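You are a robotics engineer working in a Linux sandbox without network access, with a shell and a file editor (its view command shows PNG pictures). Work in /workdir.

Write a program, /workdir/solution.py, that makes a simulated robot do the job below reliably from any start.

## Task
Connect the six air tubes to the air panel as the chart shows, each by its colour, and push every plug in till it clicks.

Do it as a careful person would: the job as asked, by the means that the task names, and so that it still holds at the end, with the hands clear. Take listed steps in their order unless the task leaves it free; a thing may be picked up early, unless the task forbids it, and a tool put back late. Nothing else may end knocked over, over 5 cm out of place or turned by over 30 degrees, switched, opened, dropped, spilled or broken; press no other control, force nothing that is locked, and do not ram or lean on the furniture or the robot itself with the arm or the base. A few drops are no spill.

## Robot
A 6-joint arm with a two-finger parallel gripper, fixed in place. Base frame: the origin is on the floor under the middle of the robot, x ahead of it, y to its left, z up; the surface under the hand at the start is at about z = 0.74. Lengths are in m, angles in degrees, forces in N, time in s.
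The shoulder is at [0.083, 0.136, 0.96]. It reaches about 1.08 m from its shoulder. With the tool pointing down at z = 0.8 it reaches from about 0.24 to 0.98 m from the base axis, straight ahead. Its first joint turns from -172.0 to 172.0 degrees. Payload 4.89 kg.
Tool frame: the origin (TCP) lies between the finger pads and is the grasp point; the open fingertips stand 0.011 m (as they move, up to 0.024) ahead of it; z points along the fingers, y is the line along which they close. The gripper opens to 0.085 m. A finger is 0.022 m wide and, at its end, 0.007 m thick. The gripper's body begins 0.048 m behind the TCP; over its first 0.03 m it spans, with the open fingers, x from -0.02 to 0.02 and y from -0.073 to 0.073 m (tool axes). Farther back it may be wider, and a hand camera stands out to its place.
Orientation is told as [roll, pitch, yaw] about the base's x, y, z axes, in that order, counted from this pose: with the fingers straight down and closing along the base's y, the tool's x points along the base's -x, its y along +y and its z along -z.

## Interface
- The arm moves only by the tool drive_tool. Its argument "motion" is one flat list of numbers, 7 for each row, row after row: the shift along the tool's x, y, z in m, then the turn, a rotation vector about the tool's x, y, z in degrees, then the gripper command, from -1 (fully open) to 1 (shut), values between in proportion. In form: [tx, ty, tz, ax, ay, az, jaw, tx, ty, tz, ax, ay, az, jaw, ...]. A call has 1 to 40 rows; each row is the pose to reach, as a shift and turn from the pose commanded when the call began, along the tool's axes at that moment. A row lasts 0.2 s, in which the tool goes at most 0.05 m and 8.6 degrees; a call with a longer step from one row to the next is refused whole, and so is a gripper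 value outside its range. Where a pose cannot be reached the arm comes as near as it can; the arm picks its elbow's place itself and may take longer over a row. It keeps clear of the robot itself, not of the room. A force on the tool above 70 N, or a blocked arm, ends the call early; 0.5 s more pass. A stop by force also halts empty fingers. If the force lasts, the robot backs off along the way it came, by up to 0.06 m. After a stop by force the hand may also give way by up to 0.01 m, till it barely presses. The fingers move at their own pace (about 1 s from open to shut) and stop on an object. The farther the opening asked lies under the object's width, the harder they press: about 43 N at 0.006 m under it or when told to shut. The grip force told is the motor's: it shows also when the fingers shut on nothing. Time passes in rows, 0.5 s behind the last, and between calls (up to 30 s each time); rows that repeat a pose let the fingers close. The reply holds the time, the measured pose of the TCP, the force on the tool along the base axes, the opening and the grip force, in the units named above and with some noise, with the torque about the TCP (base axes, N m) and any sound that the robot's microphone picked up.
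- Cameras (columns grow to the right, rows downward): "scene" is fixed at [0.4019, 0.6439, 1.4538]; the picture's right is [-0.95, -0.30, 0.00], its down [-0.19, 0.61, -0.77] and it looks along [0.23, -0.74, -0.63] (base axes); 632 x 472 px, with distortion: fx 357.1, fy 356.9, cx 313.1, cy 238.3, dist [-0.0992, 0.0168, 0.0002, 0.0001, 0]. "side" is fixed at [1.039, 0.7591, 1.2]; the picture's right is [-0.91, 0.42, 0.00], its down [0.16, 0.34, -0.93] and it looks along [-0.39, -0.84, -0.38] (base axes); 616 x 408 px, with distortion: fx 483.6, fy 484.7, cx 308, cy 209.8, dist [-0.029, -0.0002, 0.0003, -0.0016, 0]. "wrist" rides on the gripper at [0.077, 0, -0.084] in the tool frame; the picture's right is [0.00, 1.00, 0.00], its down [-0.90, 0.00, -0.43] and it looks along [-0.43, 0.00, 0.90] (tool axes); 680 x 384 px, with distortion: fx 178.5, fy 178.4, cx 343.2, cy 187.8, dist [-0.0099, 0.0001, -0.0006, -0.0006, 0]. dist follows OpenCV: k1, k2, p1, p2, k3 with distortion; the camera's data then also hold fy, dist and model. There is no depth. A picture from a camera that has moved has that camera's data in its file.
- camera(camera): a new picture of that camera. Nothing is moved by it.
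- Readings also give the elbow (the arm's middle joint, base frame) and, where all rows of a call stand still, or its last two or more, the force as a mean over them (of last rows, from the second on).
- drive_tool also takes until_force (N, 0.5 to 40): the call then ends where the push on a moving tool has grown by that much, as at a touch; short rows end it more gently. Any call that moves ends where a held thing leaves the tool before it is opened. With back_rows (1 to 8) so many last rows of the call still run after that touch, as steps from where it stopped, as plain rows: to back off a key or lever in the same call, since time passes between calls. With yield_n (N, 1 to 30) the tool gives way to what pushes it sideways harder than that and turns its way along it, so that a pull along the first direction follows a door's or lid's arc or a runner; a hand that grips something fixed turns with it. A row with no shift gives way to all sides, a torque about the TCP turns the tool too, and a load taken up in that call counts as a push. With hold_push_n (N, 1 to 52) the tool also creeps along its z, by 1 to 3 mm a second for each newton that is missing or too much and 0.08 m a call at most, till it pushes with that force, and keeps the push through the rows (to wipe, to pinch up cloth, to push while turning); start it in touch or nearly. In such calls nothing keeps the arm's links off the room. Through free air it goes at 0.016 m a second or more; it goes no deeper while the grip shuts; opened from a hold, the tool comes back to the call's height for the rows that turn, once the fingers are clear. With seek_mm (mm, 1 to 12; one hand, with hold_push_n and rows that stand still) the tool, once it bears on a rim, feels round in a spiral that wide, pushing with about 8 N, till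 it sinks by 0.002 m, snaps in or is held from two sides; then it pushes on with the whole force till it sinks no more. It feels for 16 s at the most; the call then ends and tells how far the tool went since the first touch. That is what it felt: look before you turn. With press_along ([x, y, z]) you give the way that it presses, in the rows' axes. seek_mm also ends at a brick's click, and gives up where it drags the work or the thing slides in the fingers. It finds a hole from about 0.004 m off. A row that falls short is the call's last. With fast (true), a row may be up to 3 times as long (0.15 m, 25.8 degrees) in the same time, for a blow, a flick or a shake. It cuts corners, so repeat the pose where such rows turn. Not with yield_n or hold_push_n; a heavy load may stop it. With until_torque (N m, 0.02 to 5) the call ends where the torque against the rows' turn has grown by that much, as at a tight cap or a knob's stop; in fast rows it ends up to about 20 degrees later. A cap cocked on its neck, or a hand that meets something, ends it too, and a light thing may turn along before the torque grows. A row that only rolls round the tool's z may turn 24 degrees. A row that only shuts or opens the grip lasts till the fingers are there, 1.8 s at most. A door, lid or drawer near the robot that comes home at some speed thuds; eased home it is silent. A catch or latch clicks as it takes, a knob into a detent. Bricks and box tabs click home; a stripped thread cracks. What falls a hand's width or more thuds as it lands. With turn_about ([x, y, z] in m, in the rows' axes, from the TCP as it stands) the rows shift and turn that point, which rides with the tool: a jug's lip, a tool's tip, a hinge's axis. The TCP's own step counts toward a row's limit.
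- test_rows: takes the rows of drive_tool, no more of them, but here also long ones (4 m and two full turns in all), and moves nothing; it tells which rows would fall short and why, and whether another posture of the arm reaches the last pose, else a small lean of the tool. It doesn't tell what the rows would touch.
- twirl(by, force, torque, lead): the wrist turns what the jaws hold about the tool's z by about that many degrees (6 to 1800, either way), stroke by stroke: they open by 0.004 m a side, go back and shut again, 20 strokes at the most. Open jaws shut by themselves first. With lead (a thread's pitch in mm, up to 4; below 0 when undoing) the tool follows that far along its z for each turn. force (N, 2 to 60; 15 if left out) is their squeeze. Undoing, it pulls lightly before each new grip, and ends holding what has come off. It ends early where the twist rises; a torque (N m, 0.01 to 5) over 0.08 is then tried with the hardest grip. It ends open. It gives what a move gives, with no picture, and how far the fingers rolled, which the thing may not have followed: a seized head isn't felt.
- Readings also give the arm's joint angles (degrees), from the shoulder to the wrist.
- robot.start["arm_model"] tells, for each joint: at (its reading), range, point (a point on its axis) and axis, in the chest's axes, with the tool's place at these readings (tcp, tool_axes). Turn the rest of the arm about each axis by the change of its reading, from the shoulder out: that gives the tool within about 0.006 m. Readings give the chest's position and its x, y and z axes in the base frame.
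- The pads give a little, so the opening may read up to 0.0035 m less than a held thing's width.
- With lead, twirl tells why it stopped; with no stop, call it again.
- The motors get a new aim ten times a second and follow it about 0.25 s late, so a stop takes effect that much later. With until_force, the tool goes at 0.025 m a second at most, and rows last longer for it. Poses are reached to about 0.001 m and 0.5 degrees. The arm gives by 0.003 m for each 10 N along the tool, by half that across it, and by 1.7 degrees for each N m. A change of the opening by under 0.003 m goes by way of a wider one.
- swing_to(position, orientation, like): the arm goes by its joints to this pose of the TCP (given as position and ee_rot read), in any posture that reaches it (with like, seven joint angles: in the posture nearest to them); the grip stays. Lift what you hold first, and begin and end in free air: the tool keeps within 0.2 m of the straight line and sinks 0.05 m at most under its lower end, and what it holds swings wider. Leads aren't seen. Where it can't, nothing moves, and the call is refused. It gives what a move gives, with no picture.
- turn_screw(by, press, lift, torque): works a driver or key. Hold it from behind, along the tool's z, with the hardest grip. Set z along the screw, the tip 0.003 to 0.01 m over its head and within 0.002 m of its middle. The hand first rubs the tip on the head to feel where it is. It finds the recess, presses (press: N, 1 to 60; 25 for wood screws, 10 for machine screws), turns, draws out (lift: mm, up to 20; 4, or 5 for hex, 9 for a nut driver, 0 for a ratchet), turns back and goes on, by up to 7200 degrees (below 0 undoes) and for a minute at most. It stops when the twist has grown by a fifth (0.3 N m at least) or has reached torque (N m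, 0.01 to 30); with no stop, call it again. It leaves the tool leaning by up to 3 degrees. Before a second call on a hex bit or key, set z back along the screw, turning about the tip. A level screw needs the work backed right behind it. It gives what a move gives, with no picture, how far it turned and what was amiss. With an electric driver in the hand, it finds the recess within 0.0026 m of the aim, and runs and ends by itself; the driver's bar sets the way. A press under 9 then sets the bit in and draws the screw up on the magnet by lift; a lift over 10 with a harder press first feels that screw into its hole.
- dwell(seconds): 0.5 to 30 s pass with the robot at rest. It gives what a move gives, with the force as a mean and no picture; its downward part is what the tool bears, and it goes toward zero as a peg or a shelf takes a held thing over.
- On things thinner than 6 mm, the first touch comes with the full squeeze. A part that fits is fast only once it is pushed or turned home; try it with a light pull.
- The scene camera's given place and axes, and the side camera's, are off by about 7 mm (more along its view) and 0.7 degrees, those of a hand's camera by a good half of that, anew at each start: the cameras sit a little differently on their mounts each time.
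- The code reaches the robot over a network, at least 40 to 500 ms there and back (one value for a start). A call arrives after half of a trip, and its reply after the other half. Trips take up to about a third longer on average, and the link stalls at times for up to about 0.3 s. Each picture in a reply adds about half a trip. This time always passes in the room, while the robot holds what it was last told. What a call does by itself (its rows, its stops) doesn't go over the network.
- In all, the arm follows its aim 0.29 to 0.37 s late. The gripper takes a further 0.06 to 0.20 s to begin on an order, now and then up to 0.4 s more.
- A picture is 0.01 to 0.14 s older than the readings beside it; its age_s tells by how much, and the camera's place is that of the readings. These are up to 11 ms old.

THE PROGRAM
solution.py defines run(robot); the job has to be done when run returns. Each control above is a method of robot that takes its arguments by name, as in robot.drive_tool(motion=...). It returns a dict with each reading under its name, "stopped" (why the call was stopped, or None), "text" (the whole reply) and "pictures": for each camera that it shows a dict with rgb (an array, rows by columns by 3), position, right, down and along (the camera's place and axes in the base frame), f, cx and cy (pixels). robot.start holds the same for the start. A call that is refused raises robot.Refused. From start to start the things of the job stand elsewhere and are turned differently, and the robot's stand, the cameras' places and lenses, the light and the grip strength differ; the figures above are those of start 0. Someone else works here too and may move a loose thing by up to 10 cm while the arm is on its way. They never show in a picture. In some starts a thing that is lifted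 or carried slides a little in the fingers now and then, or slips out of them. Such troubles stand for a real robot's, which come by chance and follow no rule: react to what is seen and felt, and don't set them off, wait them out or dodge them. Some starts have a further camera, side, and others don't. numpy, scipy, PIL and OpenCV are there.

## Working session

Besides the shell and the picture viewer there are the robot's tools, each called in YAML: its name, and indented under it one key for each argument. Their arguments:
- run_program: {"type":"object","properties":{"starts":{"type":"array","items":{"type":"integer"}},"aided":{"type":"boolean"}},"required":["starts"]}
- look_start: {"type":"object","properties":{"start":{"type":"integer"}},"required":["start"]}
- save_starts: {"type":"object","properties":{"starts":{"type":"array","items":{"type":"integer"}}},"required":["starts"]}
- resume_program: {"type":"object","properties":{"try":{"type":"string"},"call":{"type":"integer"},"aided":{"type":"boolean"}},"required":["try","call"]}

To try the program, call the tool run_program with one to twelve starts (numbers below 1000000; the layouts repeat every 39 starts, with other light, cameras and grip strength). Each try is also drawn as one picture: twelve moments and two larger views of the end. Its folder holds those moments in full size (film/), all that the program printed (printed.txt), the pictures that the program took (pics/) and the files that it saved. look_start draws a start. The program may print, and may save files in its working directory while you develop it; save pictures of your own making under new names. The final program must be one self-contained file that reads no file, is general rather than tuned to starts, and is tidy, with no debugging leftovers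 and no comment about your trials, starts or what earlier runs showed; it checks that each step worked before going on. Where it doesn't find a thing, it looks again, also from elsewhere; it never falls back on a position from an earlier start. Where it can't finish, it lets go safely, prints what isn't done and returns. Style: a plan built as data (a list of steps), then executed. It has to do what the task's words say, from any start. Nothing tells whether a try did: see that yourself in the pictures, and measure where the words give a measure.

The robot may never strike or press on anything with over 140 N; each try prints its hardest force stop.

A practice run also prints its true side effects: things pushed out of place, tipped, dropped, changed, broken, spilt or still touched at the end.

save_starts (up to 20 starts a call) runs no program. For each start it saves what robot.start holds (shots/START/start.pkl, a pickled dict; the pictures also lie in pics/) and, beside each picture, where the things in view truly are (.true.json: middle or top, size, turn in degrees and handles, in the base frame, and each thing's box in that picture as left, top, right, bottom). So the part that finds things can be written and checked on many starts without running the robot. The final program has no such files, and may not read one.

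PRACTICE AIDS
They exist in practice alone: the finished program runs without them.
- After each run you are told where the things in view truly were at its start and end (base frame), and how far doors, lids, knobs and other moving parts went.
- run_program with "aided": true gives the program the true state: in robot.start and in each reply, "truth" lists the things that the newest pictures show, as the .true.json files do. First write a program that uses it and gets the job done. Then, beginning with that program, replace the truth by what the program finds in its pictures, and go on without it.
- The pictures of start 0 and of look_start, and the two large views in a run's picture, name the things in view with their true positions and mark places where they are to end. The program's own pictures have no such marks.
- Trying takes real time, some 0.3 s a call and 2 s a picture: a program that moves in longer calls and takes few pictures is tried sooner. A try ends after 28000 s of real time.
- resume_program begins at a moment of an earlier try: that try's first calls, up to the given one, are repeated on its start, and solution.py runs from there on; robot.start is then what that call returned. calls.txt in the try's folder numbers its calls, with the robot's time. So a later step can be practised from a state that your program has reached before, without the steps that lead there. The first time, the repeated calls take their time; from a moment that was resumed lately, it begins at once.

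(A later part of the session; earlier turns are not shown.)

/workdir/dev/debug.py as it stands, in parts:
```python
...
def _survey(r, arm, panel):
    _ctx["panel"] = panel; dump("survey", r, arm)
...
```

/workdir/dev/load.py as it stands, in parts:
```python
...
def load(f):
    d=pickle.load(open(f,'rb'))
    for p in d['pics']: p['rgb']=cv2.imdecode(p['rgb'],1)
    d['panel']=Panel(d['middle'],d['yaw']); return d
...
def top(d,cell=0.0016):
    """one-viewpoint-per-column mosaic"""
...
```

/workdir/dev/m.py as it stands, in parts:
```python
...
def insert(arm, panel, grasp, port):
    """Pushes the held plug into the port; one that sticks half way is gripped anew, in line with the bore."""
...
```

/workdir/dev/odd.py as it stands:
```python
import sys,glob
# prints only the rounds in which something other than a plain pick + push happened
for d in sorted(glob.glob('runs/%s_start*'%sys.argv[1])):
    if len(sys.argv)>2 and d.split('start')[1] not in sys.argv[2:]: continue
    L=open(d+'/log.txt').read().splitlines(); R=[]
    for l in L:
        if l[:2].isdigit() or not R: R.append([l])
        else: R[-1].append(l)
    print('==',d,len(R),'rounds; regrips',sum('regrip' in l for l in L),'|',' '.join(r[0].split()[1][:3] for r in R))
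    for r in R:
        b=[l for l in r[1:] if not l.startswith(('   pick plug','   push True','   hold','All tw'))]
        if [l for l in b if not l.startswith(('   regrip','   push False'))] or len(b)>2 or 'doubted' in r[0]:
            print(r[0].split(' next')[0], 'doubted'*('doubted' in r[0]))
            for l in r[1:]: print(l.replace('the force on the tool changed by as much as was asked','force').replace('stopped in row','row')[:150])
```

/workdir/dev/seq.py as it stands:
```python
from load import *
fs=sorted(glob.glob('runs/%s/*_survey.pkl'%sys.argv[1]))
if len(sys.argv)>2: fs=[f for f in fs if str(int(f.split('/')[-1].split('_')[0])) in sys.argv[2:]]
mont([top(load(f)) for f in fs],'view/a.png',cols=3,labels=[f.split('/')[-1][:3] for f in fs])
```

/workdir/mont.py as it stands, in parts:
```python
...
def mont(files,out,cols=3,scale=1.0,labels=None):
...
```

```bash
cd /workdir; python3 dev/odd.py 028 | cut -c1-200; python3 - <<'E'
import sys,glob; sys.path.insert(0,'dev')
from load import *
fs=[sorted(glob.glob(d+'/*_survey.pkl'))[-1] for d in sorted(glob.glob('runs/028_*'))]
mont([top(load(f)) for f in fs],'view/a.png',cols=2,labels=[f.split('/')[1][4:] for f in fs])
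E
```

```text
== runs/028_start237 12 rounds; regrips 2 | blu blu whi whi bla bla yel yel gre gre red red
== runs/028_start238 14 rounds; regrips 1 | gre gre whi whi bla bla yel yel red red red blu blu blu
19 red VALVE E call 428 
   pick plug [-103.   304.8   -5.8] fit 0.98 turn 161 pitch 15.8 cost 7.5 rp [11.6 -5.8] open 18.5 [-14.    0.   17.5]
     ! call 439 ['pick', 'pick'] row 4: force; th | heard None F [ 0.1 -1.   0.9] [-103.7  284.6   27.5]
VALVE E: the fingers don't get round the red tube
23 blue PRESS DOWN call 507 
   pick TUBE [-253.5  136.7    4.9] fit 1.00 turn -91 pitch -5.4 cost 19.1 rp [ 0.  -5.4] open 14.0 [ 0.   0.  20.1]
   hold [-0.1  0.  21.6] width 11.3
     ! call 514 ['lift_out', 'carry'] row 13: force; t | heard None F [ 3.   0.6 -2.7] [-281.7  133.9  117. ]
PRESS DOWN: the blue tube is caught
     ! call 515 ['put_back', 'carry'] row 8: force; th | heard None F [ 6.3  2.6 -1.7] [-309.8  135.5   97. ]
     ! call 516 ['set_down'] row 16: force; t | heard None F [ 0.8  1.6 -0.6] [-312.1  136.6   29.2]
   set down [-312.2  136.5    7.7]
== runs/028_start242 13 rounds; regrips 3 | whi whi red red bla bla yel yel gre gre gre blu blu
11 black VALVE P call 254 
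   pick plug [-36.  110.8   7.2] fit 1.01 turn -67 pitch 1.5 cost 1.9 rp [0. 0.] open 18.5 [-9.   0.  17.5]
     ! call 265 ['pick', 'pick'] row 11: force; t | heard None F [ 0.9  0.7 -0.5] [-28.3 113.4  29.4]
   hold [-8.1  0.  23.4] width 13.9
   push False [-0.7 15.7  1.2] roll -0 w 13.9
   regrip
   push True [-0.8 14.1  0.2] roll -0 w 13.8
19 green VALVE C call 430 
   pick TUBE [-187.2  230.2   20.4] fit 1.00 turn 160 pitch 14.1 cost 11.9 rp [  0.  -14.1] open 20.0 [ 0.  0. 14.]
   hold [-0.6  0.  15.1] width 4.8
   set down [-87.3 151.   10.3]
== runs/028_start248 13 rounds; regrips 1 | whi whi bla bla bla yel yel blu blu red red gre gre
07 black VALVE P call 168 
   pick plug [-58.7 158.9   6.2] fit 0.97 turn -82 pitch -2.3 cost 5.9 rp [-14.   0.] open 22.0 [-5.   0.  21.2]
VALVE P: the fingers, 6 mm apart, don't hold the black tube as meant
15 blue PRESS DOWN call 333 
   pick plug [-221.4  105.9    6.5] fit 1.00 turn -100 pitch -1.7 cost 0.0 rp [0. 0.] open 22.0 [-5.   0.  17.5]
     ! call 346 ['lift_out', 'carry']  | heard thud F [ 0.3  0.5 -0.5] [-134.9  111.9  471.7]
   push True [ 0.1 13.8 -0.1] roll -1 w 14.0
== runs/028_start251 12 rounds; regrips 5 | whi whi blu blu bla bla gre gre yel yel red red
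== runs/028_start258 13 rounds; regrips 3 | red red red whi whi bla bla yel yel gre gre blu blu
01 red FLAP FOLD call 39 
   pick plug [215.   24.3   7.1] fit 1.04 turn 90 pitch -0.5 cost 2.3 rp [-14.   0.] open 22.0 [-5.   0.  21.2]
FLAP FOLD: the fingers don't get round the red tube
== runs/028_start259 13 rounds; regrips 2 | whi whi red red yel yel blu blu bla bla gre gre gre
23 green FLAP BACK call 516 
   pick TUBE [ -8.  241.6  16.7] fit 1.00 turn -184 pitch 16.8 cost 11.6 rp [  0.  -16.8] open 20.0 [ 0.  0. 14.]
   hold [-0.1  0.  15.5] width 4.9
   set down [-160.   146.1    9. ]
== runs/028_start270 13 rounds; regrips 1 | red red red whi whi gre gre bla bla blu blu yel yel
01 red FLAP FOLD call 40 
   pick plug [-19.4  28.2   7.5] fit 1.02 turn -89 pitch -2.4 cost 7.9 rp [10.  0.] open 18.5 [-14.    0.   19.7]
     ! call 51 ['pick', 'pick'] row 12: force; t | heard None F [-0.9  0.3  2. ] [-4.6 33.5 31.7]
FLAP FOLD: the fingers don't get round the red tube
```

View /workdir/view/a.png

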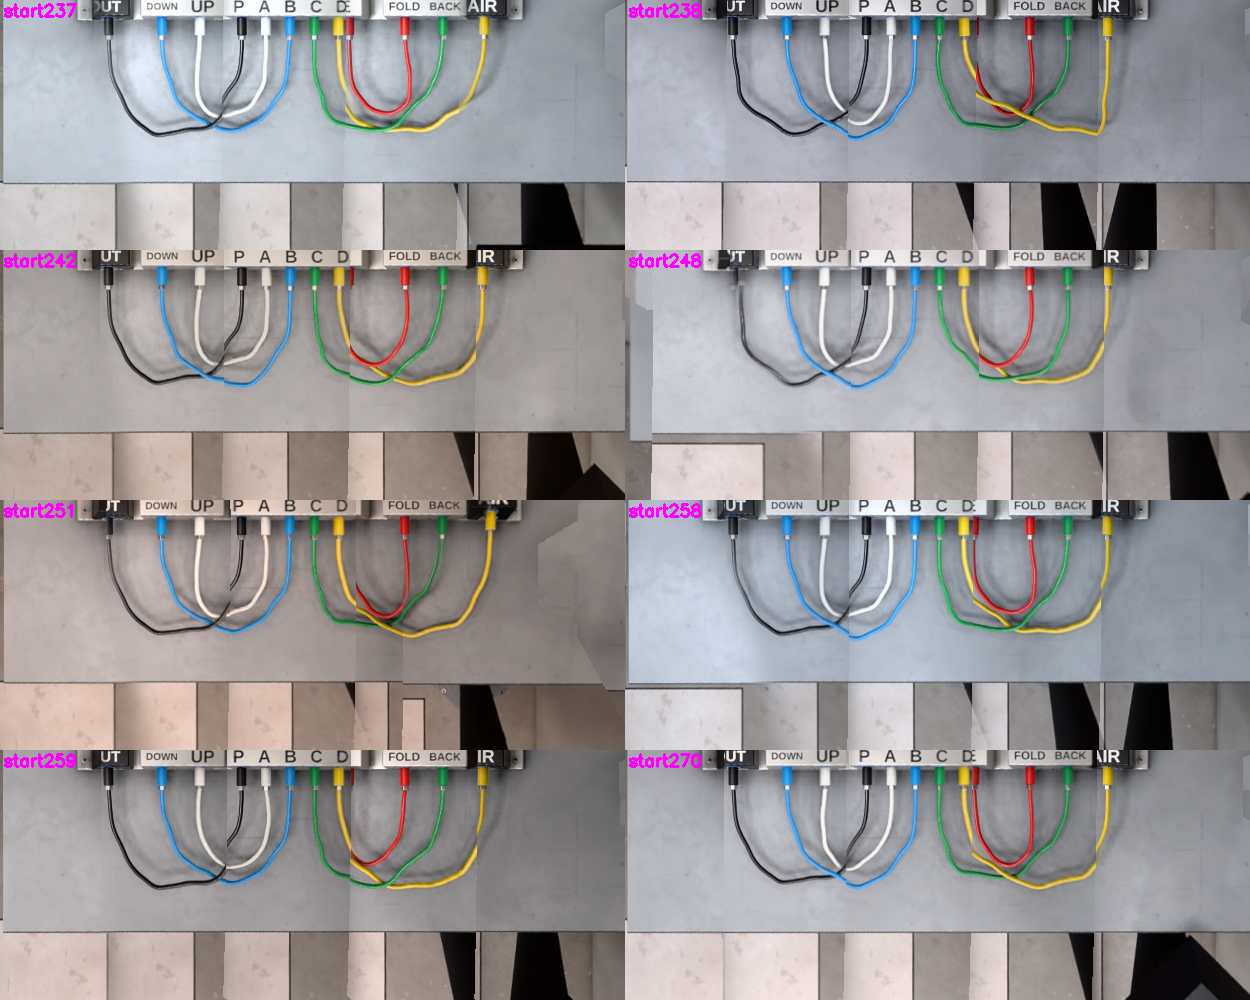

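run_program:
  starts: [244,252,256,268,269,267,272,235]

```text
start 244: the program ran to its end; ended at 1293 s after 621 calls; force stops 0; side effects: none; picture: runs/029_start244/film.png
truly, at the start (base frame, m): black air tube middle [0.809, 0.122, 0.746]; black plug middle [0.989, 0.25, 0.747], turned -51.0 degrees; black plug middle [0.614, 0.021, 0.746], turned 123.0 degrees; blue air tube middle [0.657, -0.213, 0.746]; blue plug middle [0.839, -0.095, 0.748], turned -84.0 degrees; blue plug middle [0.499, -0.359, 0.747], turned 141.0 degrees; white air tube middle [0.776, -0.119, 0.744]; white plug middle [0.91, -0.011, 0.747], turned 130.0 degrees; white plug middle [0.642, -0.228, 0.747], turned -51.0 degrees; red air tube middle [0.893, 0.028, 0.744]; red plug middle [1.005, 0.135, 0.747], turned 137.0 degrees; red plug middle [0.773, -0.07, 0.747], turned -53.0 degrees; green air tube middle [0.756, -0.042, 0.743]; green plug middle [0.929, 0.09, 0.747], turned -55.0 degrees; green plug middle [0.589, -0.181, 0.747], turned -49.0 degrees; yellow air tube middle [0.678, -0.044, 0.743]
truly, at the end (base frame, m): black air tube middle [0.898, 0.073, 0.77]; black plug middle [0.896, -0.08, 0.776], turned -138.0 degrees; black plug middle [1.046, 0.07, 0.776], turned -132.0 degrees; blue air tube middle [0.843, 0.016, 0.764]; blue plug middle [0.846, -0.128, 0.776], turned 46.0 degrees; blue plug middle [0.992, 0.016, 0.776], turned -135.0 degrees; white air tube middle [0.852, 0.003, 0.772]; white plug middle [0.953, -0.023, 0.776], turned 146.0 degrees; white plug middle [0.871, -0.104, 0.776], turned -11.0 degrees; red air tube middle [0.681, -0.177, 0.772]; red plug middle [0.715, -0.26, 0.776], turned 48.0 degrees; red plug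 middle [0.772, -0.203, 0.776], turned 40.0 degrees; green air tube middle [0.679, -0.148, 0.768]; green plug middle [0.677, -0.299, 0.776], turned 54.0 degrees; green plug middle [0.822, -0.154, 0.776], turned -130.0 degrees; yellow air tube middle [0.628, -0.19, 0.762]
All twelve plugs clicked in. rounds 14 1028 s

start 252: the program ran to its end; ended at 1221 s after 550 calls; force stops 0; side effects: none; picture: runs/029_start252/film.png
truly, at the start (base frame, m): black air tube middle [0.812, 0.116, 0.743]; black plug middle [0.988, 0.25, 0.747], turned -55.0 degrees; black plug middle [0.636, -0.019, 0.747], turned 128.0 degrees; blue air tube middle [0.7, -0.138, 0.743]; blue plug middle [0.852, 0.018, 0.747], turned -45.0 degrees; blue plug middle [0.548, -0.293, 0.747], turned -44.0 degrees; white air tube middle [0.771, -0.17, 0.744]; white plug middle [0.898, -0.054, 0.747], turned -51.0 degrees; white plug middle [0.647, -0.29, 0.747], turned 138.0 degrees; red air tube middle [0.915, 0.031, 0.744]; red plug middle [1.037, 0.126, 0.747], turned 128.0 degrees; red plug middle [0.792, -0.063, 0.747], turned -53.0 degrees; green air tube middle [0.736, -0.008, 0.743]; green plug middle [0.915, 0.117, 0.747], turned 125.0 degrees; green plug middle [0.557, -0.132, 0.747], turned 121.0 degrees; yellow air tube middle [0.623, -0.166, 0.745]
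truly, at the end (base frame, m): black air tube middle [0.899, 0.075, 0.768]; black plug middle [1.046, 0.071, 0.776], turned 45.0 degrees; black plug middle [0.896, -0.079, 0.776], turned -118.0 degrees; blue air tube middle [0.841, 0.015, 0.773]; blue plug middle [0.847, -0.129, 0.777], turned -140.0 degrees; blue plug middle [0.991, 0.016, 0.776], turned -132.0 degrees; white air tube middle [0.852, 0.004, 0.767]; white plug middle [0.871, -0.104, 0.776], turned 44.0 degrees; white plug middle [0.953, -0.023, 0.776], turned 40.0 degrees; red air tube middle [0.683, -0.175, 0.77]; red plug middle [0.716, -0.26, 0.776], turned -91.0 degrees; red plug middle [0.773, -0.203, 0.776], turned -142.0 degrees; green air tube middle [0.678, -0.148, 0.768]; green plug middle [0.677, -0.299, 0.776], turned 49.0 degrees; green plug middle [0.822, -0.154, 0.776], turned 42.0 degrees; yellow air tube middle [0.628, -0.19, 0.764]
All twelve plugs clicked in. rounds 12 972 s

start 256: the program ran to its end; ended at 1316 s after 588 calls; force stops 0; side effects: none; picture: runs/029_start256/film.png
truly, at the start (base frame, m): black air tube middle [0.842, 0.059, 0.743]; black plug middle [1.032, 0.173, 0.747], turned -61.0 degrees; black plug middle [0.648, -0.047, 0.747], turned -64.0 degrees; blue air tube middle [0.821, -0.064, 0.743]; blue plug middle [0.963, 0.101, 0.747], turned -43.0 degrees; blue plug middle [0.687, -0.235, 0.747], turned -38.0 degrees; white air tube middle [0.679, -0.283, 0.744]; white plug middle [0.826, -0.192, 0.747], turned 126.0 degrees; white plug middle [0.533, -0.375, 0.747], turned -64.0 degrees; red air tube middle [0.915, -0.048, 0.744]; red plug middle [1.036, 0.05, 0.747], turned 131.0 degrees; red plug middle [0.794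, -0.144, 0.747], turned -53.0 degrees; green air tube middle [0.796, -0.109, 0.749]; green plug middle [0.971, 0.021, 0.747], turned 126.0 degrees; green plug middle [0.633, -0.253, 0.747], turned -46.0 degrees; yellow air tube middle [0.674, -0.103, 0.746]
truly, at the end (base frame, m): black air tube middle [0.897, 0.002, 0.769]; black plug middle [0.896, -0.15, 0.776], turned -137.0 degrees; black plug middle [1.046, 0.0, 0.776], turned -134.0 degrees; blue air tube middle [0.841, -0.055, 0.772]; blue plug middle [0.991, -0.055, 0.776], turned 57.0 degrees; blue plug middle [0.847, -0.2, 0.776], turned 38.0 degrees; white air tube middle [0.853, -0.068, 0.767]; white plug middle [0.953, -0.093, 0.776], turned 44.0 degrees; white plug middle [0.871, -0.175, 0.776], turned 46.0 degrees; red air tube middle [0.682, -0.246, 0.77]; red plug middle [0.716, -0.33, 0.776], turned 45.0 degrees; red plug middle [0.773, -0.273, 0.776], turned 45.0 degrees; green air tube middle [0.674, -0.226, 0.766]; green plug middle [0.822, -0.224, 0.776], turned 44.0 degrees; green plug middle [0.677, -0.37, 0.776], turned 46.0 degrees; yellow air tube middle [0.628, -0.261, 0.76]
All twelve plugs clicked in. rounds 13 1072 s

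start 268: the program ran to its end; ended at 1684 s after 805 calls; force stops 0; side effects: none; picture: runs/029_start268/film.png
truly, at the start (base frame, m): black air tube middle [0.784, 0.016, 0.743]; black plug middle [0.955, 0.156, 0.747], turned 167.0 degrees; black plug middle [0.615, -0.127, 0.747], turned 132.0 degrees; blue air tube middle [0.683, -0.233, 0.743]; blue plug middle [0.823, -0.066, 0.747], turned -42.0 degrees; blue plug middle [0.543, -0.399, 0.747], turned -42.0 degrees; white air tube middle [0.744, -0.223, 0.744]; white plug middle [0.872, -0.108, 0.747], turned -167.0 degrees; white plug middle [0.616, -0.339, 0.747], turned 136.0 degrees; red air tube middle [0.869, -0.121, 0.744]; red plug middle [0.968, -0.002, 0.747], turned 144.0 degrees; red plug middle [0.769, -0.24, 0.747], turned -43.0 degrees; green air tube middle [0.808, -0.062, 0.743]; green plug middle [0.979, 0.072, 0.747], turned -54.0 degrees; green plug middle [0.636, -0.195, 0.747], turned 130.0 degrees; yellow air tube middle [0.616, -0.193, 0.743]
truly, at the end (base frame, m): black air tube middle [0.899, 0.003, 0.762]; black plug middle [1.046, 0.0, 0.776], turned 46.0 degrees; black plug middle [0.896, -0.15, 0.776], turned 55.0 degrees; blue air tube middle [0.856, -0.044, 0.767]; blue plug middle [0.847, -0.199, 0.776], turned -139.0 degrees; blue plug middle [0.992, -0.054, 0.776], turned -145.0 degrees; white air tube middle [0.848, -0.071, 0.774]; white plug middle [0.952, -0.094, 0.777], turned 49.0 degrees; white plug middle [0.871, -0.175, 0.776], turned 52.0 degrees; red air tube middle [0.682, -0.246, 0.77]; red plug middle [0.716, -0.331, 0.776], turned -130.0 degrees; red plug middle [0.773, -0.273, 0.776], turned -140.0 degrees; green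 air tube middle [0.678, -0.219, 0.769]; green plug middle [0.822, -0.224, 0.776], turned 48.0 degrees; green plug middle [0.677, -0.369, 0.776], turned 34.0 degrees; yellow air tube middle [0.628, -0.26, 0.764]
All twelve plugs clicked in. rounds 20 1279 s

start 269: the program ran to its end; ended at 1391 s after 649 calls; force stops 0; side effects: none; picture: runs/029_start269/film.png
truly, at the start (base frame, m): black air tube middle [0.692, 0.019, 0.743]; black plug middle [0.848, 0.176, 0.747], turned -47.0 degrees; black plug middle [0.54, -0.141, 0.747], turned 136.0 degrees; blue air tube middle [0.677, -0.125, 0.747]; blue plug middle [0.772, 0.07, 0.747], turned 153.0 degrees; blue plug middle [0.598, -0.328, 0.747], turned -20.0 degrees; white air tube middle [0.76, -0.161, 0.744]; white plug middle [0.889, -0.047, 0.747], turned 135.0 degrees; white plug middle [0.631, -0.276, 0.747], turned -54.0 degrees; red air tube middle [0.818, -0.015, 0.744]; red plug middle [0.948, 0.069, 0.747], turned 122.0 degrees; red plug middle [0.696, -0.109, 0.747], turned -47.0 degrees; green air tube middle [0.83, 0.027, 0.747]; green plug middle [0.965, 0.198, 0.747], turned -47.0 degrees; green plug middle [0.689, -0.139, 0.747], turned 142.0 degrees; yellow air tube middle [0.627, -0.203, 0.743]
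truly, at the end (base frame, m): black air tube middle [0.865, 0.039, 0.771]; black plug middle [1.011, 0.035, 0.776], turned 45.0 degrees; black plug middle [0.861, -0.115, 0.776], turned 29.0 degrees; blue air tube middle [0.806, -0.019, 0.771]; blue plug middle [0.811, -0.164, 0.776], turned 46.0 degrees; blue plug middle [0.956, -0.02, 0.776], turned 46.0 degrees; white air tube middle [0.829, -0.025, 0.768]; white plug middle [0.836, -0.139, 0.776], turned 38.0 degrees; white plug middle [0.917, -0.058, 0.776], turned 46.0 degrees; red air tube middle [0.647, -0.212, 0.771]; red plug middle [0.737, -0.239, 0.776], turned 53.0 degrees; red plug middle [0.68, -0.295, 0.776], turned -135.0 degrees; green air tube middle [0.635, -0.191, 0.773]; green plug middle [0.786, -0.189, 0.776], turned -137.0 degrees; green plug middle [0.642, -0.334, 0.776], turned -135.0 degrees; yellow air tube middle [0.593, -0.225, 0.762]
All twelve plugs clicked in. rounds 14 1129 s

start 267: the program ran to its end; ended at 2814 s after 1320 calls; force stops 0; side effects: air green a on the floor; air green b on the floor; picture: runs/029_start267/film.png
truly, at the start (base frame, m): black air tube middle [0.632, 0.169, 0.743]; black plug middle [0.793, 0.321, 0.747], turned -52.0 degrees; black plug middle [0.472, 0.017, 0.747], turned 135.0 degrees; blue air tube middle [0.534, -0.133, 0.744]; blue plug middle [0.648, 0.053, 0.747], turned -32.0 degrees; blue plug middle [0.416, -0.316, 0.747], turned 148.0 degrees; white air tube middle [0.682, -0.082, 0.744]; white plug middle [0.801, 0.043, 0.747], turned -43.0 degrees; white plug middle [0.562, -0.206, 0.747], turned 136.0 degrees; red air tube middle [0.743, 0.116, 0.755]; red plug middle [0.876, 0.195, 0.747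], turned -60.0 degrees; red plug middle [0.61, 0.038, 0.748], turned 78.0 degrees; green air tube middle [0.676, 0.099, 0.743]; green plug middle [0.832, 0.251, 0.747], turned -24.0 degrees; green plug middle [0.522, -0.055, 0.747], turned 131.0 degrees; yellow air tube middle [0.456, -0.05, 0.743]
truly, at the end (base frame, m): black air tube middle [0.754, 0.142, 0.769]; black plug middle [0.905, 0.141, 0.776], turned -140.0 degrees; black plug middle [0.755, -0.009, 0.775], turned -141.0 degrees; blue air tube middle [0.699, 0.084, 0.763]; blue plug middle [0.705, -0.058, 0.776], turned -149.0 degrees; blue plug middle [0.849, 0.087, 0.775], turned -157.0 degrees; white air tube middle [0.707, 0.116, 0.769]; white plug middle [0.73, -0.033, 0.776], turned 40.0 degrees; white plug middle [0.791, 0.251, 0.748], turned 90.0 degrees; red air tube middle [0.549, -0.097, 0.775]; red plug middle [0.631, -0.132, 0.776], turned 43.0 degrees; red plug middle [0.574, -0.189, 0.776], turned 47.0 degrees; green air tube middle [0.346, 0.321, 0.006]; green plug middle [0.357, 0.103, 0.008], turned 21.0 degrees; green plug middle [0.333, 0.538, 0.007], turned 172.0 degrees; yellow air tube middle [0.486, -0.118, 0.771]
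Not done: white to PRESS UP, green to FLAP BACK, green to VALVE C. rounds 40 1966 s

start 272: the program ran to its end; ended at 1405 s after 688 calls; force stops 0; side effects: none; picture: runs/029_start272/film.png
truly, at the start (base frame, m): black air tube middle [0.532, 0.083, 0.743]; black plug middle [0.686, 0.242, 0.747], turned -49.0 degrees; black plug middle [0.379, -0.077, 0.747], turned 137.0 degrees; blue air tube middle [0.608, -0.081, 0.76]; blue plug middle [0.8, 0.013, 0.8], turned -55.0 degrees; blue plug middle [0.408, -0.163, 0.747], turned 111.0 degrees; white air tube middle [0.559, -0.142, 0.744]; white plug middle [0.696, -0.039, 0.747], turned 129.0 degrees; white plug middle [0.421, -0.247, 0.747], turned -56.0 degrees; red air tube middle [0.689, -0.108, 0.784]; red plug middle [0.606, 0.017, 0.75], turned 4.0 degrees; red plug middle [0.773, -0.236, 0.787], turned -129.0 degrees; green air tube middle [0.669, -0.033, 0.744]; green plug middle [0.838, 0.104, 0.747], turned 134.0 degrees; green plug middle [0.489, -0.155, 0.747], turned -58.0 degrees; yellow air tube middle [0.528, 0.015, 0.743]
truly, at the end (base frame, m): black air tube middle [0.721, 0.109, 0.768]; black plug middle [0.87, 0.106, 0.776], turned 40.0 degrees; black plug middle [0.719, -0.044, 0.776], turned 45.0 degrees; blue air tube middle [0.667, 0.052, 0.764]; blue plug middle [0.67, -0.094, 0.775], turned -132.0 degrees; blue plug middle [0.815, 0.051, 0.776], turned -135.0 degrees; white air tube middle [0.676, 0.038, 0.766]; white plug middle [0.776, 0.012, 0.776], turned 44.0 degrees; white plug middle [0.694, -0.069, 0.776], turned 54.0 degrees; red air tube middle [0.512, -0.134, 0.777]; red plug middle [0.539, -0.225, 0.776], turned 46.0 degrees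; red plug middle [0.596, -0.168, 0.776], turned 44.0 degrees; green air tube middle [0.503, -0.112, 0.764]; green plug middle [0.645, -0.118, 0.776], turned 43.0 degrees; green plug middle [0.5, -0.263, 0.776], turned 70.0 degrees; yellow air tube middle [0.451, -0.153, 0.766]
All twelve plugs clicked in. rounds 16 1186 s

start 235: the program ran to its end; ended at 1521 s after 623 calls; force stops 0; side effects: none; picture: runs/029_start235/film.png
truly, at the start (base frame, m): black air tube middle [0.718, 0.049, 0.749]; black plug middle [0.909, 0.159, 0.747], turned 124.0 degrees; black plug middle [0.519, -0.049, 0.747], turned -68.0 degrees; blue air tube middle [0.583, -0.138, 0.743]; blue plug middle [0.739, 0.013, 0.747], turned -45.0 degrees; blue plug middle [0.426, -0.289, 0.747], turned -47.0 degrees; white air tube middle [0.628, -0.198, 0.744]; white plug middle [0.755, -0.081, 0.747], turned 137.0 degrees; white plug middle [0.501, -0.315, 0.747], turned -55.0 degrees; red air tube middle [0.748, -0.104, 0.744]; red plug middle [0.842, 0.02, 0.747], turned 146.0 degrees; red plug middle [0.654, -0.226, 0.747], turned -39.0 degrees; green air tube middle [0.677, -0.094, 0.743]; green plug middle [0.823, 0.067, 0.747], turned -44.0 degrees; green plug middle [0.534, -0.259, 0.747], turned 140.0 degrees; yellow air tube middle [0.567, -0.109, 0.743]
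truly, at the end (base frame, m): black air tube middle [0.753, -0.002, 0.765]; black plug middle [0.904, 0.0, 0.775], turned 48.0 degrees; black plug middle [0.755, -0.15, 0.776], turned 45.0 degrees; blue air tube middle [0.701, -0.054, 0.767]; blue plug middle [0.705, -0.199, 0.776], turned 48.0 degrees; blue plug middle [0.85, -0.055, 0.776], turned 7.0 degrees; white air tube middle [0.71, -0.067, 0.77]; white plug middle [0.73, -0.175, 0.776], turned -127.0 degrees; white plug middle [0.811, -0.093, 0.776], turned -127.0 degrees; red air tube middle [0.54, -0.246, 0.77]; red plug middle [0.574, -0.331, 0.776], turned -123.0 degrees; red plug middle [0.631, -0.273, 0.776], turned 45.0 degrees; green air tube middle [0.537, -0.219, 0.767]; green plug middle [0.536, -0.369, 0.776], turned 48.0 degrees; green plug middle [0.68, -0.225, 0.776], turned 5.0 degrees; yellow air tube middle [0.486, -0.26, 0.763]
All twelve plugs clicked in. rounds 14 1181 s
```

```bash
cd /workdir; sed -e 's/stopped in //; s/the force on the tool changed by as much as was asked;[^|]*/force /; s/next \[.*\]//' runs/029_start267/log.txt | cut -c1-170 | head -90; python3 dev/seq.py 029_start267 1 3 5 7 9 11 13 15 17
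```

```text
01 blue PRESS DOWN call 40  
   pick plug [-365.5   33.     6.9] fit 1.04 turn -79 pitch 0.2 cost 1.6 rp [10.  0.] open 22.0 [-5.  0. 20.]
   push True [ 0.7 13.5  0.4] roll -0 w 14.0
03 blue VALVE B call 85  
   pick plug [-113.   131.2    8.2] fit 1.00 turn -72 pitch 3.6 cost 10.1 rp [-18.    3.6] open 18.5 [ 4.   0.  21.6]
     ! call 96 ['pick', 'pick'] row 11: force | heard None F [-0.3  0.1  0.8] [-115.5  122.6   31.3]
VALVE B: the fingers don't get round the blue tube
05 blue VALVE B call 119  
   pick TUBE [-77.1 143.1   9. ] fit 1.00 turn -72 pitch 2.6 cost 11.6 rp [0.  2.6] open 20.0 [ 0.   0.  15.4]
     ! call 122 ['pick', 'pick'] row 7: force | heard None F [-0.1  1.2  1.9] [-79.3 143.4  36.1]
VALVE B: the fingers don't get round the blue tube
06 blue VALVE B call 145  
   pick plug [-112.6  132.3    8.1] fit 1.02 turn -73 pitch 4.1 cost 13.4 rp [-14.    4.1] open 18.5 [ 4.   0.  20.7]
     ! call 156 ['pick', 'pick'] row 12: force | heard None F [-0.2  0.8  1.1] [-116.8  125.2   32.5]
VALVE B: the fingers don't get round the blue tube
08 blue VALVE B call 179  
   pick TUBE [ 34.  171.9  20. ] fit 1.00 turn -74 pitch 28.0 cost 17.1 rp [ 0. 28.] open 20.0 [ 0.  0. 14.]
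   hold [ 0.7  0.  14.8] width 5.3
     ! call 185 ['set_down'] row 9: force | heard None F [0.7 0.4 0.8] [ 30.3 132.7  39.1]
   set down [ 31.  132.9  24.3]
09 blue VALVE B call 208  
   pick TUBE [-63.7 156.7   7.9] fit 1.00 turn -72 pitch -3.7 cost 18.1 rp [ 0.  -3.7] open 20.0 [ 0.   0.  16.7]
   hold [ 0.4  0.  18.1] width 6.3
   set down [-74.4 115.9   9.2]
10 blue VALVE B call 237  
VALVE B: other tubes crowd the blue plug
12 white VALVE A call 268  
     ! call 271 ['lay_anew', 'rake'] row 10: force | heard None F [0.1 0.6 1. ] [21.4 21.2 30.2]
   RAKE [20.7 16.5  2.4] cost 14.0
13 white VALVE A call 297  
   pick plug [155.3  70.    7.7] fit 1.05 turn 90 pitch -1.6 cost 0.2 rp [0. 0.] open 22.0 [-5.   0.  17.5]
   push True [ 0.7 14.3 -0.4] roll -0 w 13.6
15 white PRESS UP call 340  
   pick TUBE [ 94.7 229.9  17.3] fit 1.00 turn 163 pitch 10.2 cost 11.0 rp [  0.  -10.2] open 20.0 [ 0.  0. 14.]
   hold [ 0.5  0.  14. ] width 5.2
     ! call 346 ['set_down'] row 9: force | heard None F [0.6 0.3 0.8] [193.6 130.7  34.1]
   set down [194.1 130.6  20.1]
16 white PRESS UP call 369  
PRESS UP: the white plug isn't there to be taken
18 white PRESS UP call 400  
   pick TUBE [246.3 128.5   7.5] fit 1.00 turn 72 pitch 20.6 cost 14.9 rp [0.  8.6] open 20.0 [ 0.  0. 18.]
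   hold [ 0.5  0.  19.7] width 5.2
   set down [193.4 129.1   8.7]
     ! call 410 ['sight_from', 'look_from']  | heard thud F [-0.7 -0.3 -0.1] [180.  199.5 183.9]
19 white PRESS UP call 429  
PRESS UP: no way is seen to take the white tube
20 white PRESS UP call 452  
PRESS UP: no way is seen to take the white tube
21 white PRESS UP call 475  
   pick TUBE [122.9 213.9  19.6] fit 1.00 turn 139 pitch 8.4 cost 18.1 rp [ 0.  -8.4] open 20.0 [ 0.  0. 14.]
   hold [-0.4  0.  15. ] width 5.0
     ! call 481 ['set_down'] row 11: force | heard None F [-0.1  0.7  2.5] [186.3 137.   30.8]
   set down [186.  137.1  15.8]
22 black REGULATOR OUT call 504  
   pick plug [345.2 216.4   5.7] fit 1.03 turn 88 pitch -0.4 cost 0.6 rp [0. 0.] open 18.5 [-1.   0.  17.5]
   push True [ 0.8 13.8  1.1] roll -0 w 14.0
24 black VALVE P call 548  
   pick plug [-39.  126.1   6.8] fit 1.06 turn -73 pitch 0.8 cost 11.3 rp [-14.   0.] open 22.0 [-5.   0.  21.2]
   push False [ 0.2 16.3  1.7] roll 1 w 13.8
   regrip
   push True [ 0.5 12.5  0.8] roll -0 w 13.4
26 green FLAP BACK call 593  
   pick plug [312.9 185.9   7.4] fit 1.03 turn 96 pitch 0.3 cost 12.6 rp [-14.   0.] open 18.5 [ 4.   0.  20.7]
     ! call 604 ['pick', 'pick'] row 11: force | heard None F [-0.6  0.4  0.4] [316.2 191.6  33.9]
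FLAP BACK: the fingers don't get round the green tube
28 red FLAP FOLD call 627  
   pick plug [-63.8 174.2   7.1] fit 1.00 turn -98 pitch 1.0 cost 2.6 rp [-14.   0.] open 22.0 [-5.   0.  21.2]
   push True [ 0.4 13.  -0.2] roll 0 w 13.4
30 red VALVE E call 670  
   pick plug [-104.6  305.8   -6.3] fit 0.95 turn 162 pitch 17.5 cost 1.2 rp [10.  17.5] open 18.5 [-1.   0.  17.5]
   push True [ 0.5 12.8  2.4] roll 0 w 13.9
32 yellow EJECTOR AIR call 710  
   pick plug [-388.7  189.8    7.6] fit 1.04 turn -90 pitch -1.0 cost 1.7 rp [-10.   0.] open 22.0 [-5.  0. 20.]
   push True [ 0.7 12.8  1.1] roll 0 w 13.6
34 yellow VALVE D call 759  
   pick plug [111.3  68.3  32.7] fit 0.97 turn 77 pitch 12.8 cost 0.2 rp [ 0.  12.8] open 22.0 [-5.   0.  17.5]
   push True [ 0.7 13.1 -0.5] roll -0 w 13.5
36 green FLAP BACK call 799  
   pick plug [308.6 191.8   6.8] fit 1.03 turn 93 pitch -0.3 cost 3.6 rp [-14.   0.] open 18.5 [-1.   0.  20.7]
     ! call 810 ['pick', 'pick'] row 10: force | heard None F [0.2 0.2 0.9] [307.7 197.6  34.1]
FLAP BACK: the fingers don't get round the green tube
38 green FLAP BACK call 833  
   pick TUBE [ 10.8 167.6   3. ] fit 1.00 turn -78 pitch 0.2 cost 22.4 rp [0. 0.] open 14.0 [ 0.   0.  20.9]
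     ! call 836 ['pick', 'pick'] row 12: force | heard None F [ 0.  -0.3  1.7] [ 10.7 167.1  29.5]
FLAP BACK: the fingers don't get round the green tube
39 green FLAP BACK call 859  
   pick plug [308.1 196.9   6.4] fit 1.02 turn 95 pitch -0.5 cost 3.6 rp [-14.   0.] open 22.0 [-5.   0.  21.2]
     ! call 870 ['pick', 'pick'] row 12: force | heard None F [0.3 0.  0.8] [302.5 201.5  33.9]
FLAP BACK: the fingers don't get round the green tube
41 green FLAP BACK call 893  
```

View /workdir/view/a.png

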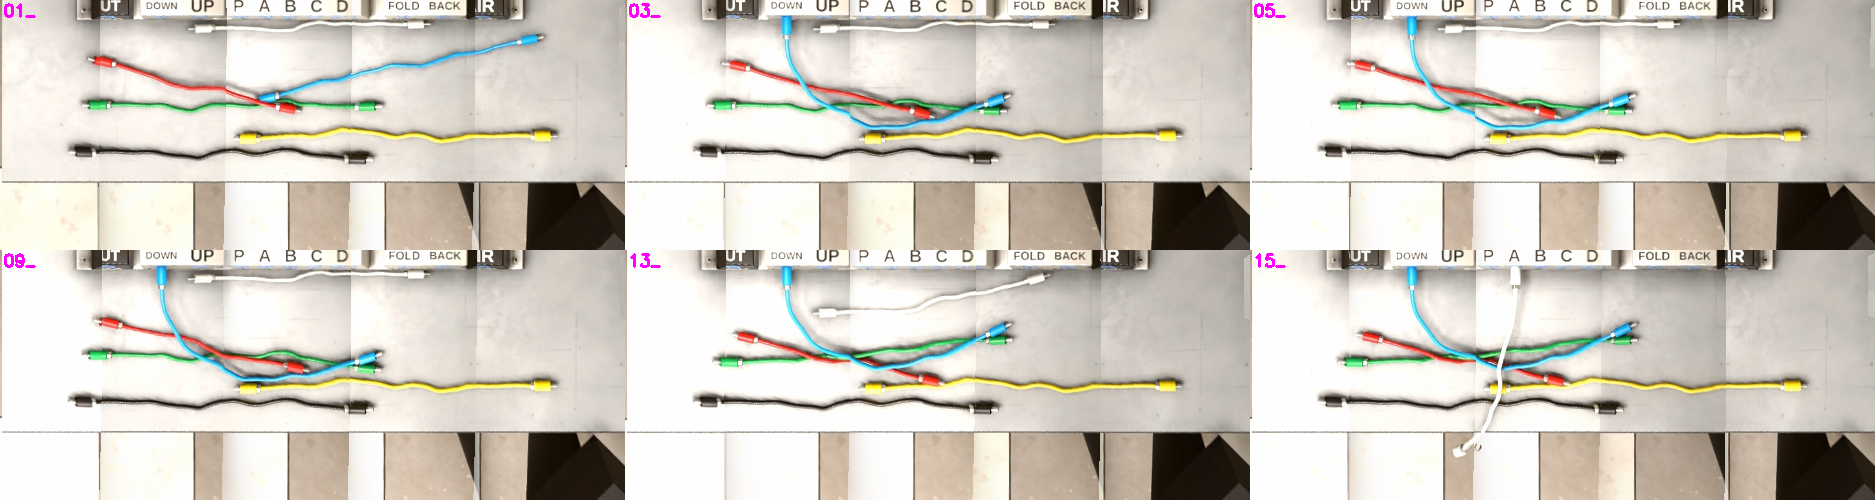

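```bash
cd /workdir && sed -e 's/stopped in //; s/the force on the tool changed by as much as was asked;[^|]*/force /; s/next \[.*\]//' runs/029_start267/log.txt | cut -c1-150 | tail -n +90; ls runs/029_start267 | grep survey | tr '\n' ' '; python3 dev/seq.py 029_start267 16 18 19 22 26 36 39 41 42 43 44 45 46
```

```text
41 green FLAP BACK call 893  
   pick plug [307.6 200.5   6.9] fit 1.02 turn 96 pitch 0.2 cost 3.6 rp [-14.   0.] open 22.0 [-5.   0.  21.2]
     ! call 904 ['pick', 'pick'] row 10: force | heard None F [-0.7 -0.5  1.5] [302.8 205.9  34.2]
FLAP BACK: the fingers don't get round the green tube
43 white PRESS UP call 927  
   pick plug [295.2 187.3   8.3] fit 0.78 turn 96 pitch -1.5 cost 15.6 rp [14.  0.] open 18.5 [-9.   0.  20.7]
     ! call 938 ['pick', 'pick'] row 12: force | heard None F [ 0.2 -1.   0.8] [286.  181.1  32.7]
PRESS UP: the fingers don't get round the white tube
45 green FLAP BACK call 961  
   pick TUBE [292.7 201.4   7.2] fit 1.00 turn 101 pitch -6.1 cost 19.0 rp [ 0.  -6.1] open 20.0 [ 0.   0.  17.8]
     ! call 964 ['pick', 'pick'] row 8: force | heard None F [-0.3  0.4  1.2] [289.4 200.1  39. ]
FLAP BACK: the fingers don't get round the green tube
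46 green FLAP BACK call 987  
   pick TUBE [-46.2 150.5   4.8] fit 1.00 turn -74 pitch -1.7 cost 24.4 rp [ 0.  -1.7] open 20.0 [ 0.   0.  19.4]
   hold [-0.3  0.  20.8] width 5.4
     ! call 992 ['lift_out', 'carry'] row 10: force | heard None F [ 4.4  2.7 -2.6] [-77.6 140.5 112.5]
FLAP BACK: the green tube is caught
   set down [-48.5 180.8   4.9]
     ! call 998 ['sight_from', 'look_from']  | heard thud, thud F [-0.5 -0.3 -0.5] [-18.7 197.9 184.3]
47 blue VALVE B call 1017  
   pick plug [-109.3  190.9    7. ] fit 0.97 turn -86 pitch -1.6 cost 0.0 rp [0. 0.] open 22.0 [-5.   0.  17.5]
   push True [ 0.2 13.4  0. ] roll 0 w 13.9
49 white PRESS UP call 1057  
   pick TUBE [ 65.6 166.4  30.3] fit 1.00 turn 194 pitch 4.6 cost 20.0 rp [ 0.  -4.6] open 20.0 [ 0.  0. 14.]
   hold [-0.1  0.  15.4] width 4.8
   set down [137.5 121.7  10.5]
50 white PRESS UP call 1086  
   pick TUBE [174.9 162.9  21.6] fit 1.00 turn 115 pitch -27.3 cost 28.5 rp [ 18.  -27.3] open 20.0 [ 0.  0. 14.]
   hold [ 0.2  0.  14.8] width 8.0
     ! call 1092 ['set_down'] row 10: force | heard None F [-1.1  1.3  2.7] [160.9 147.8  32. ]
   set down [160.8 147.9  17.2]
51 white PRESS UP call 1115  
PRESS UP: the white plug isn't there to be taken
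53 white PRESS UP call 1146  
   pick TUBE [169.9 167.9  22.9] fit 1.00 turn 101 pitch -6.0 cost 30.3 rp [ 0. -6.] open 14.0 [ 0.  0. 14.]
   hold [ 0.9  0.  15.1] width 5.0
     ! call 1152 ['set_down'] row 10: force | heard None F [0.5 1.8 1.4] [161.5 147.6  30.4]
   set down [160.6 147.5  15.3]
54 green FLAP BACK call 1175  
FLAP BACK: no way is seen to take the green tube
55 green FLAP BACK call 1198  
FLAP BACK: no way is seen to take the green tube
56 white PRESS UP call 1221  
   pick TUBE [ 99.  131.1  36.4] fit 1.00 turn 136 pitch -4.0 cost 30.1 rp [10.  4.] open 20.0 [ 0.  0. 14.]
   hold [ 0.6  0.  15.6] width 4.6
   set down [124.2  96.5  11.2]
57 green FLAP BACK call 1250  
FLAP BACK: no way is seen to take the green tube
58 green FLAP BACK call 1273  
FLAP BACK: no way is seen to take the green tube
59 green FLAP BACK call 1296  
FLAP BACK: no way is seen to take the green tube
Not done: white to PRESS UP, green to FLAP BACK, green to VALVE C.
01_survey.pkl 03_survey.pkl 05_survey.pkl 06_survey.pkl 08_survey.pkl 09_survey.pkl 10_survey.pkl 12_survey.pkl 13_survey.pkl 15_survey.pkl 16_survey.pkl 18_survey.pkl 19_survey.pkl 20_survey.pkl 21_survey.pkl 22_survey.pkl 24_survey.pkl 26_survey.pkl 28_survey.pkl 30_survey.pkl 32_survey.pkl 34_survey.pkl 36_survey.pkl 38_survey.pkl 39_survey.pkl 41_survey.pkl 43_survey.pkl 45_survey.pkl 46_survey.pkl 47_survey.pkl 49_survey.pkl 50_survey.pkl 51_survey.pkl 53_survey.pkl 54_survey.pkl 55_survey.pkl 56_survey.pkl 57_survey.pkl 58_survey.pkl 59_survey.pkl 60_survey.pkl 
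```

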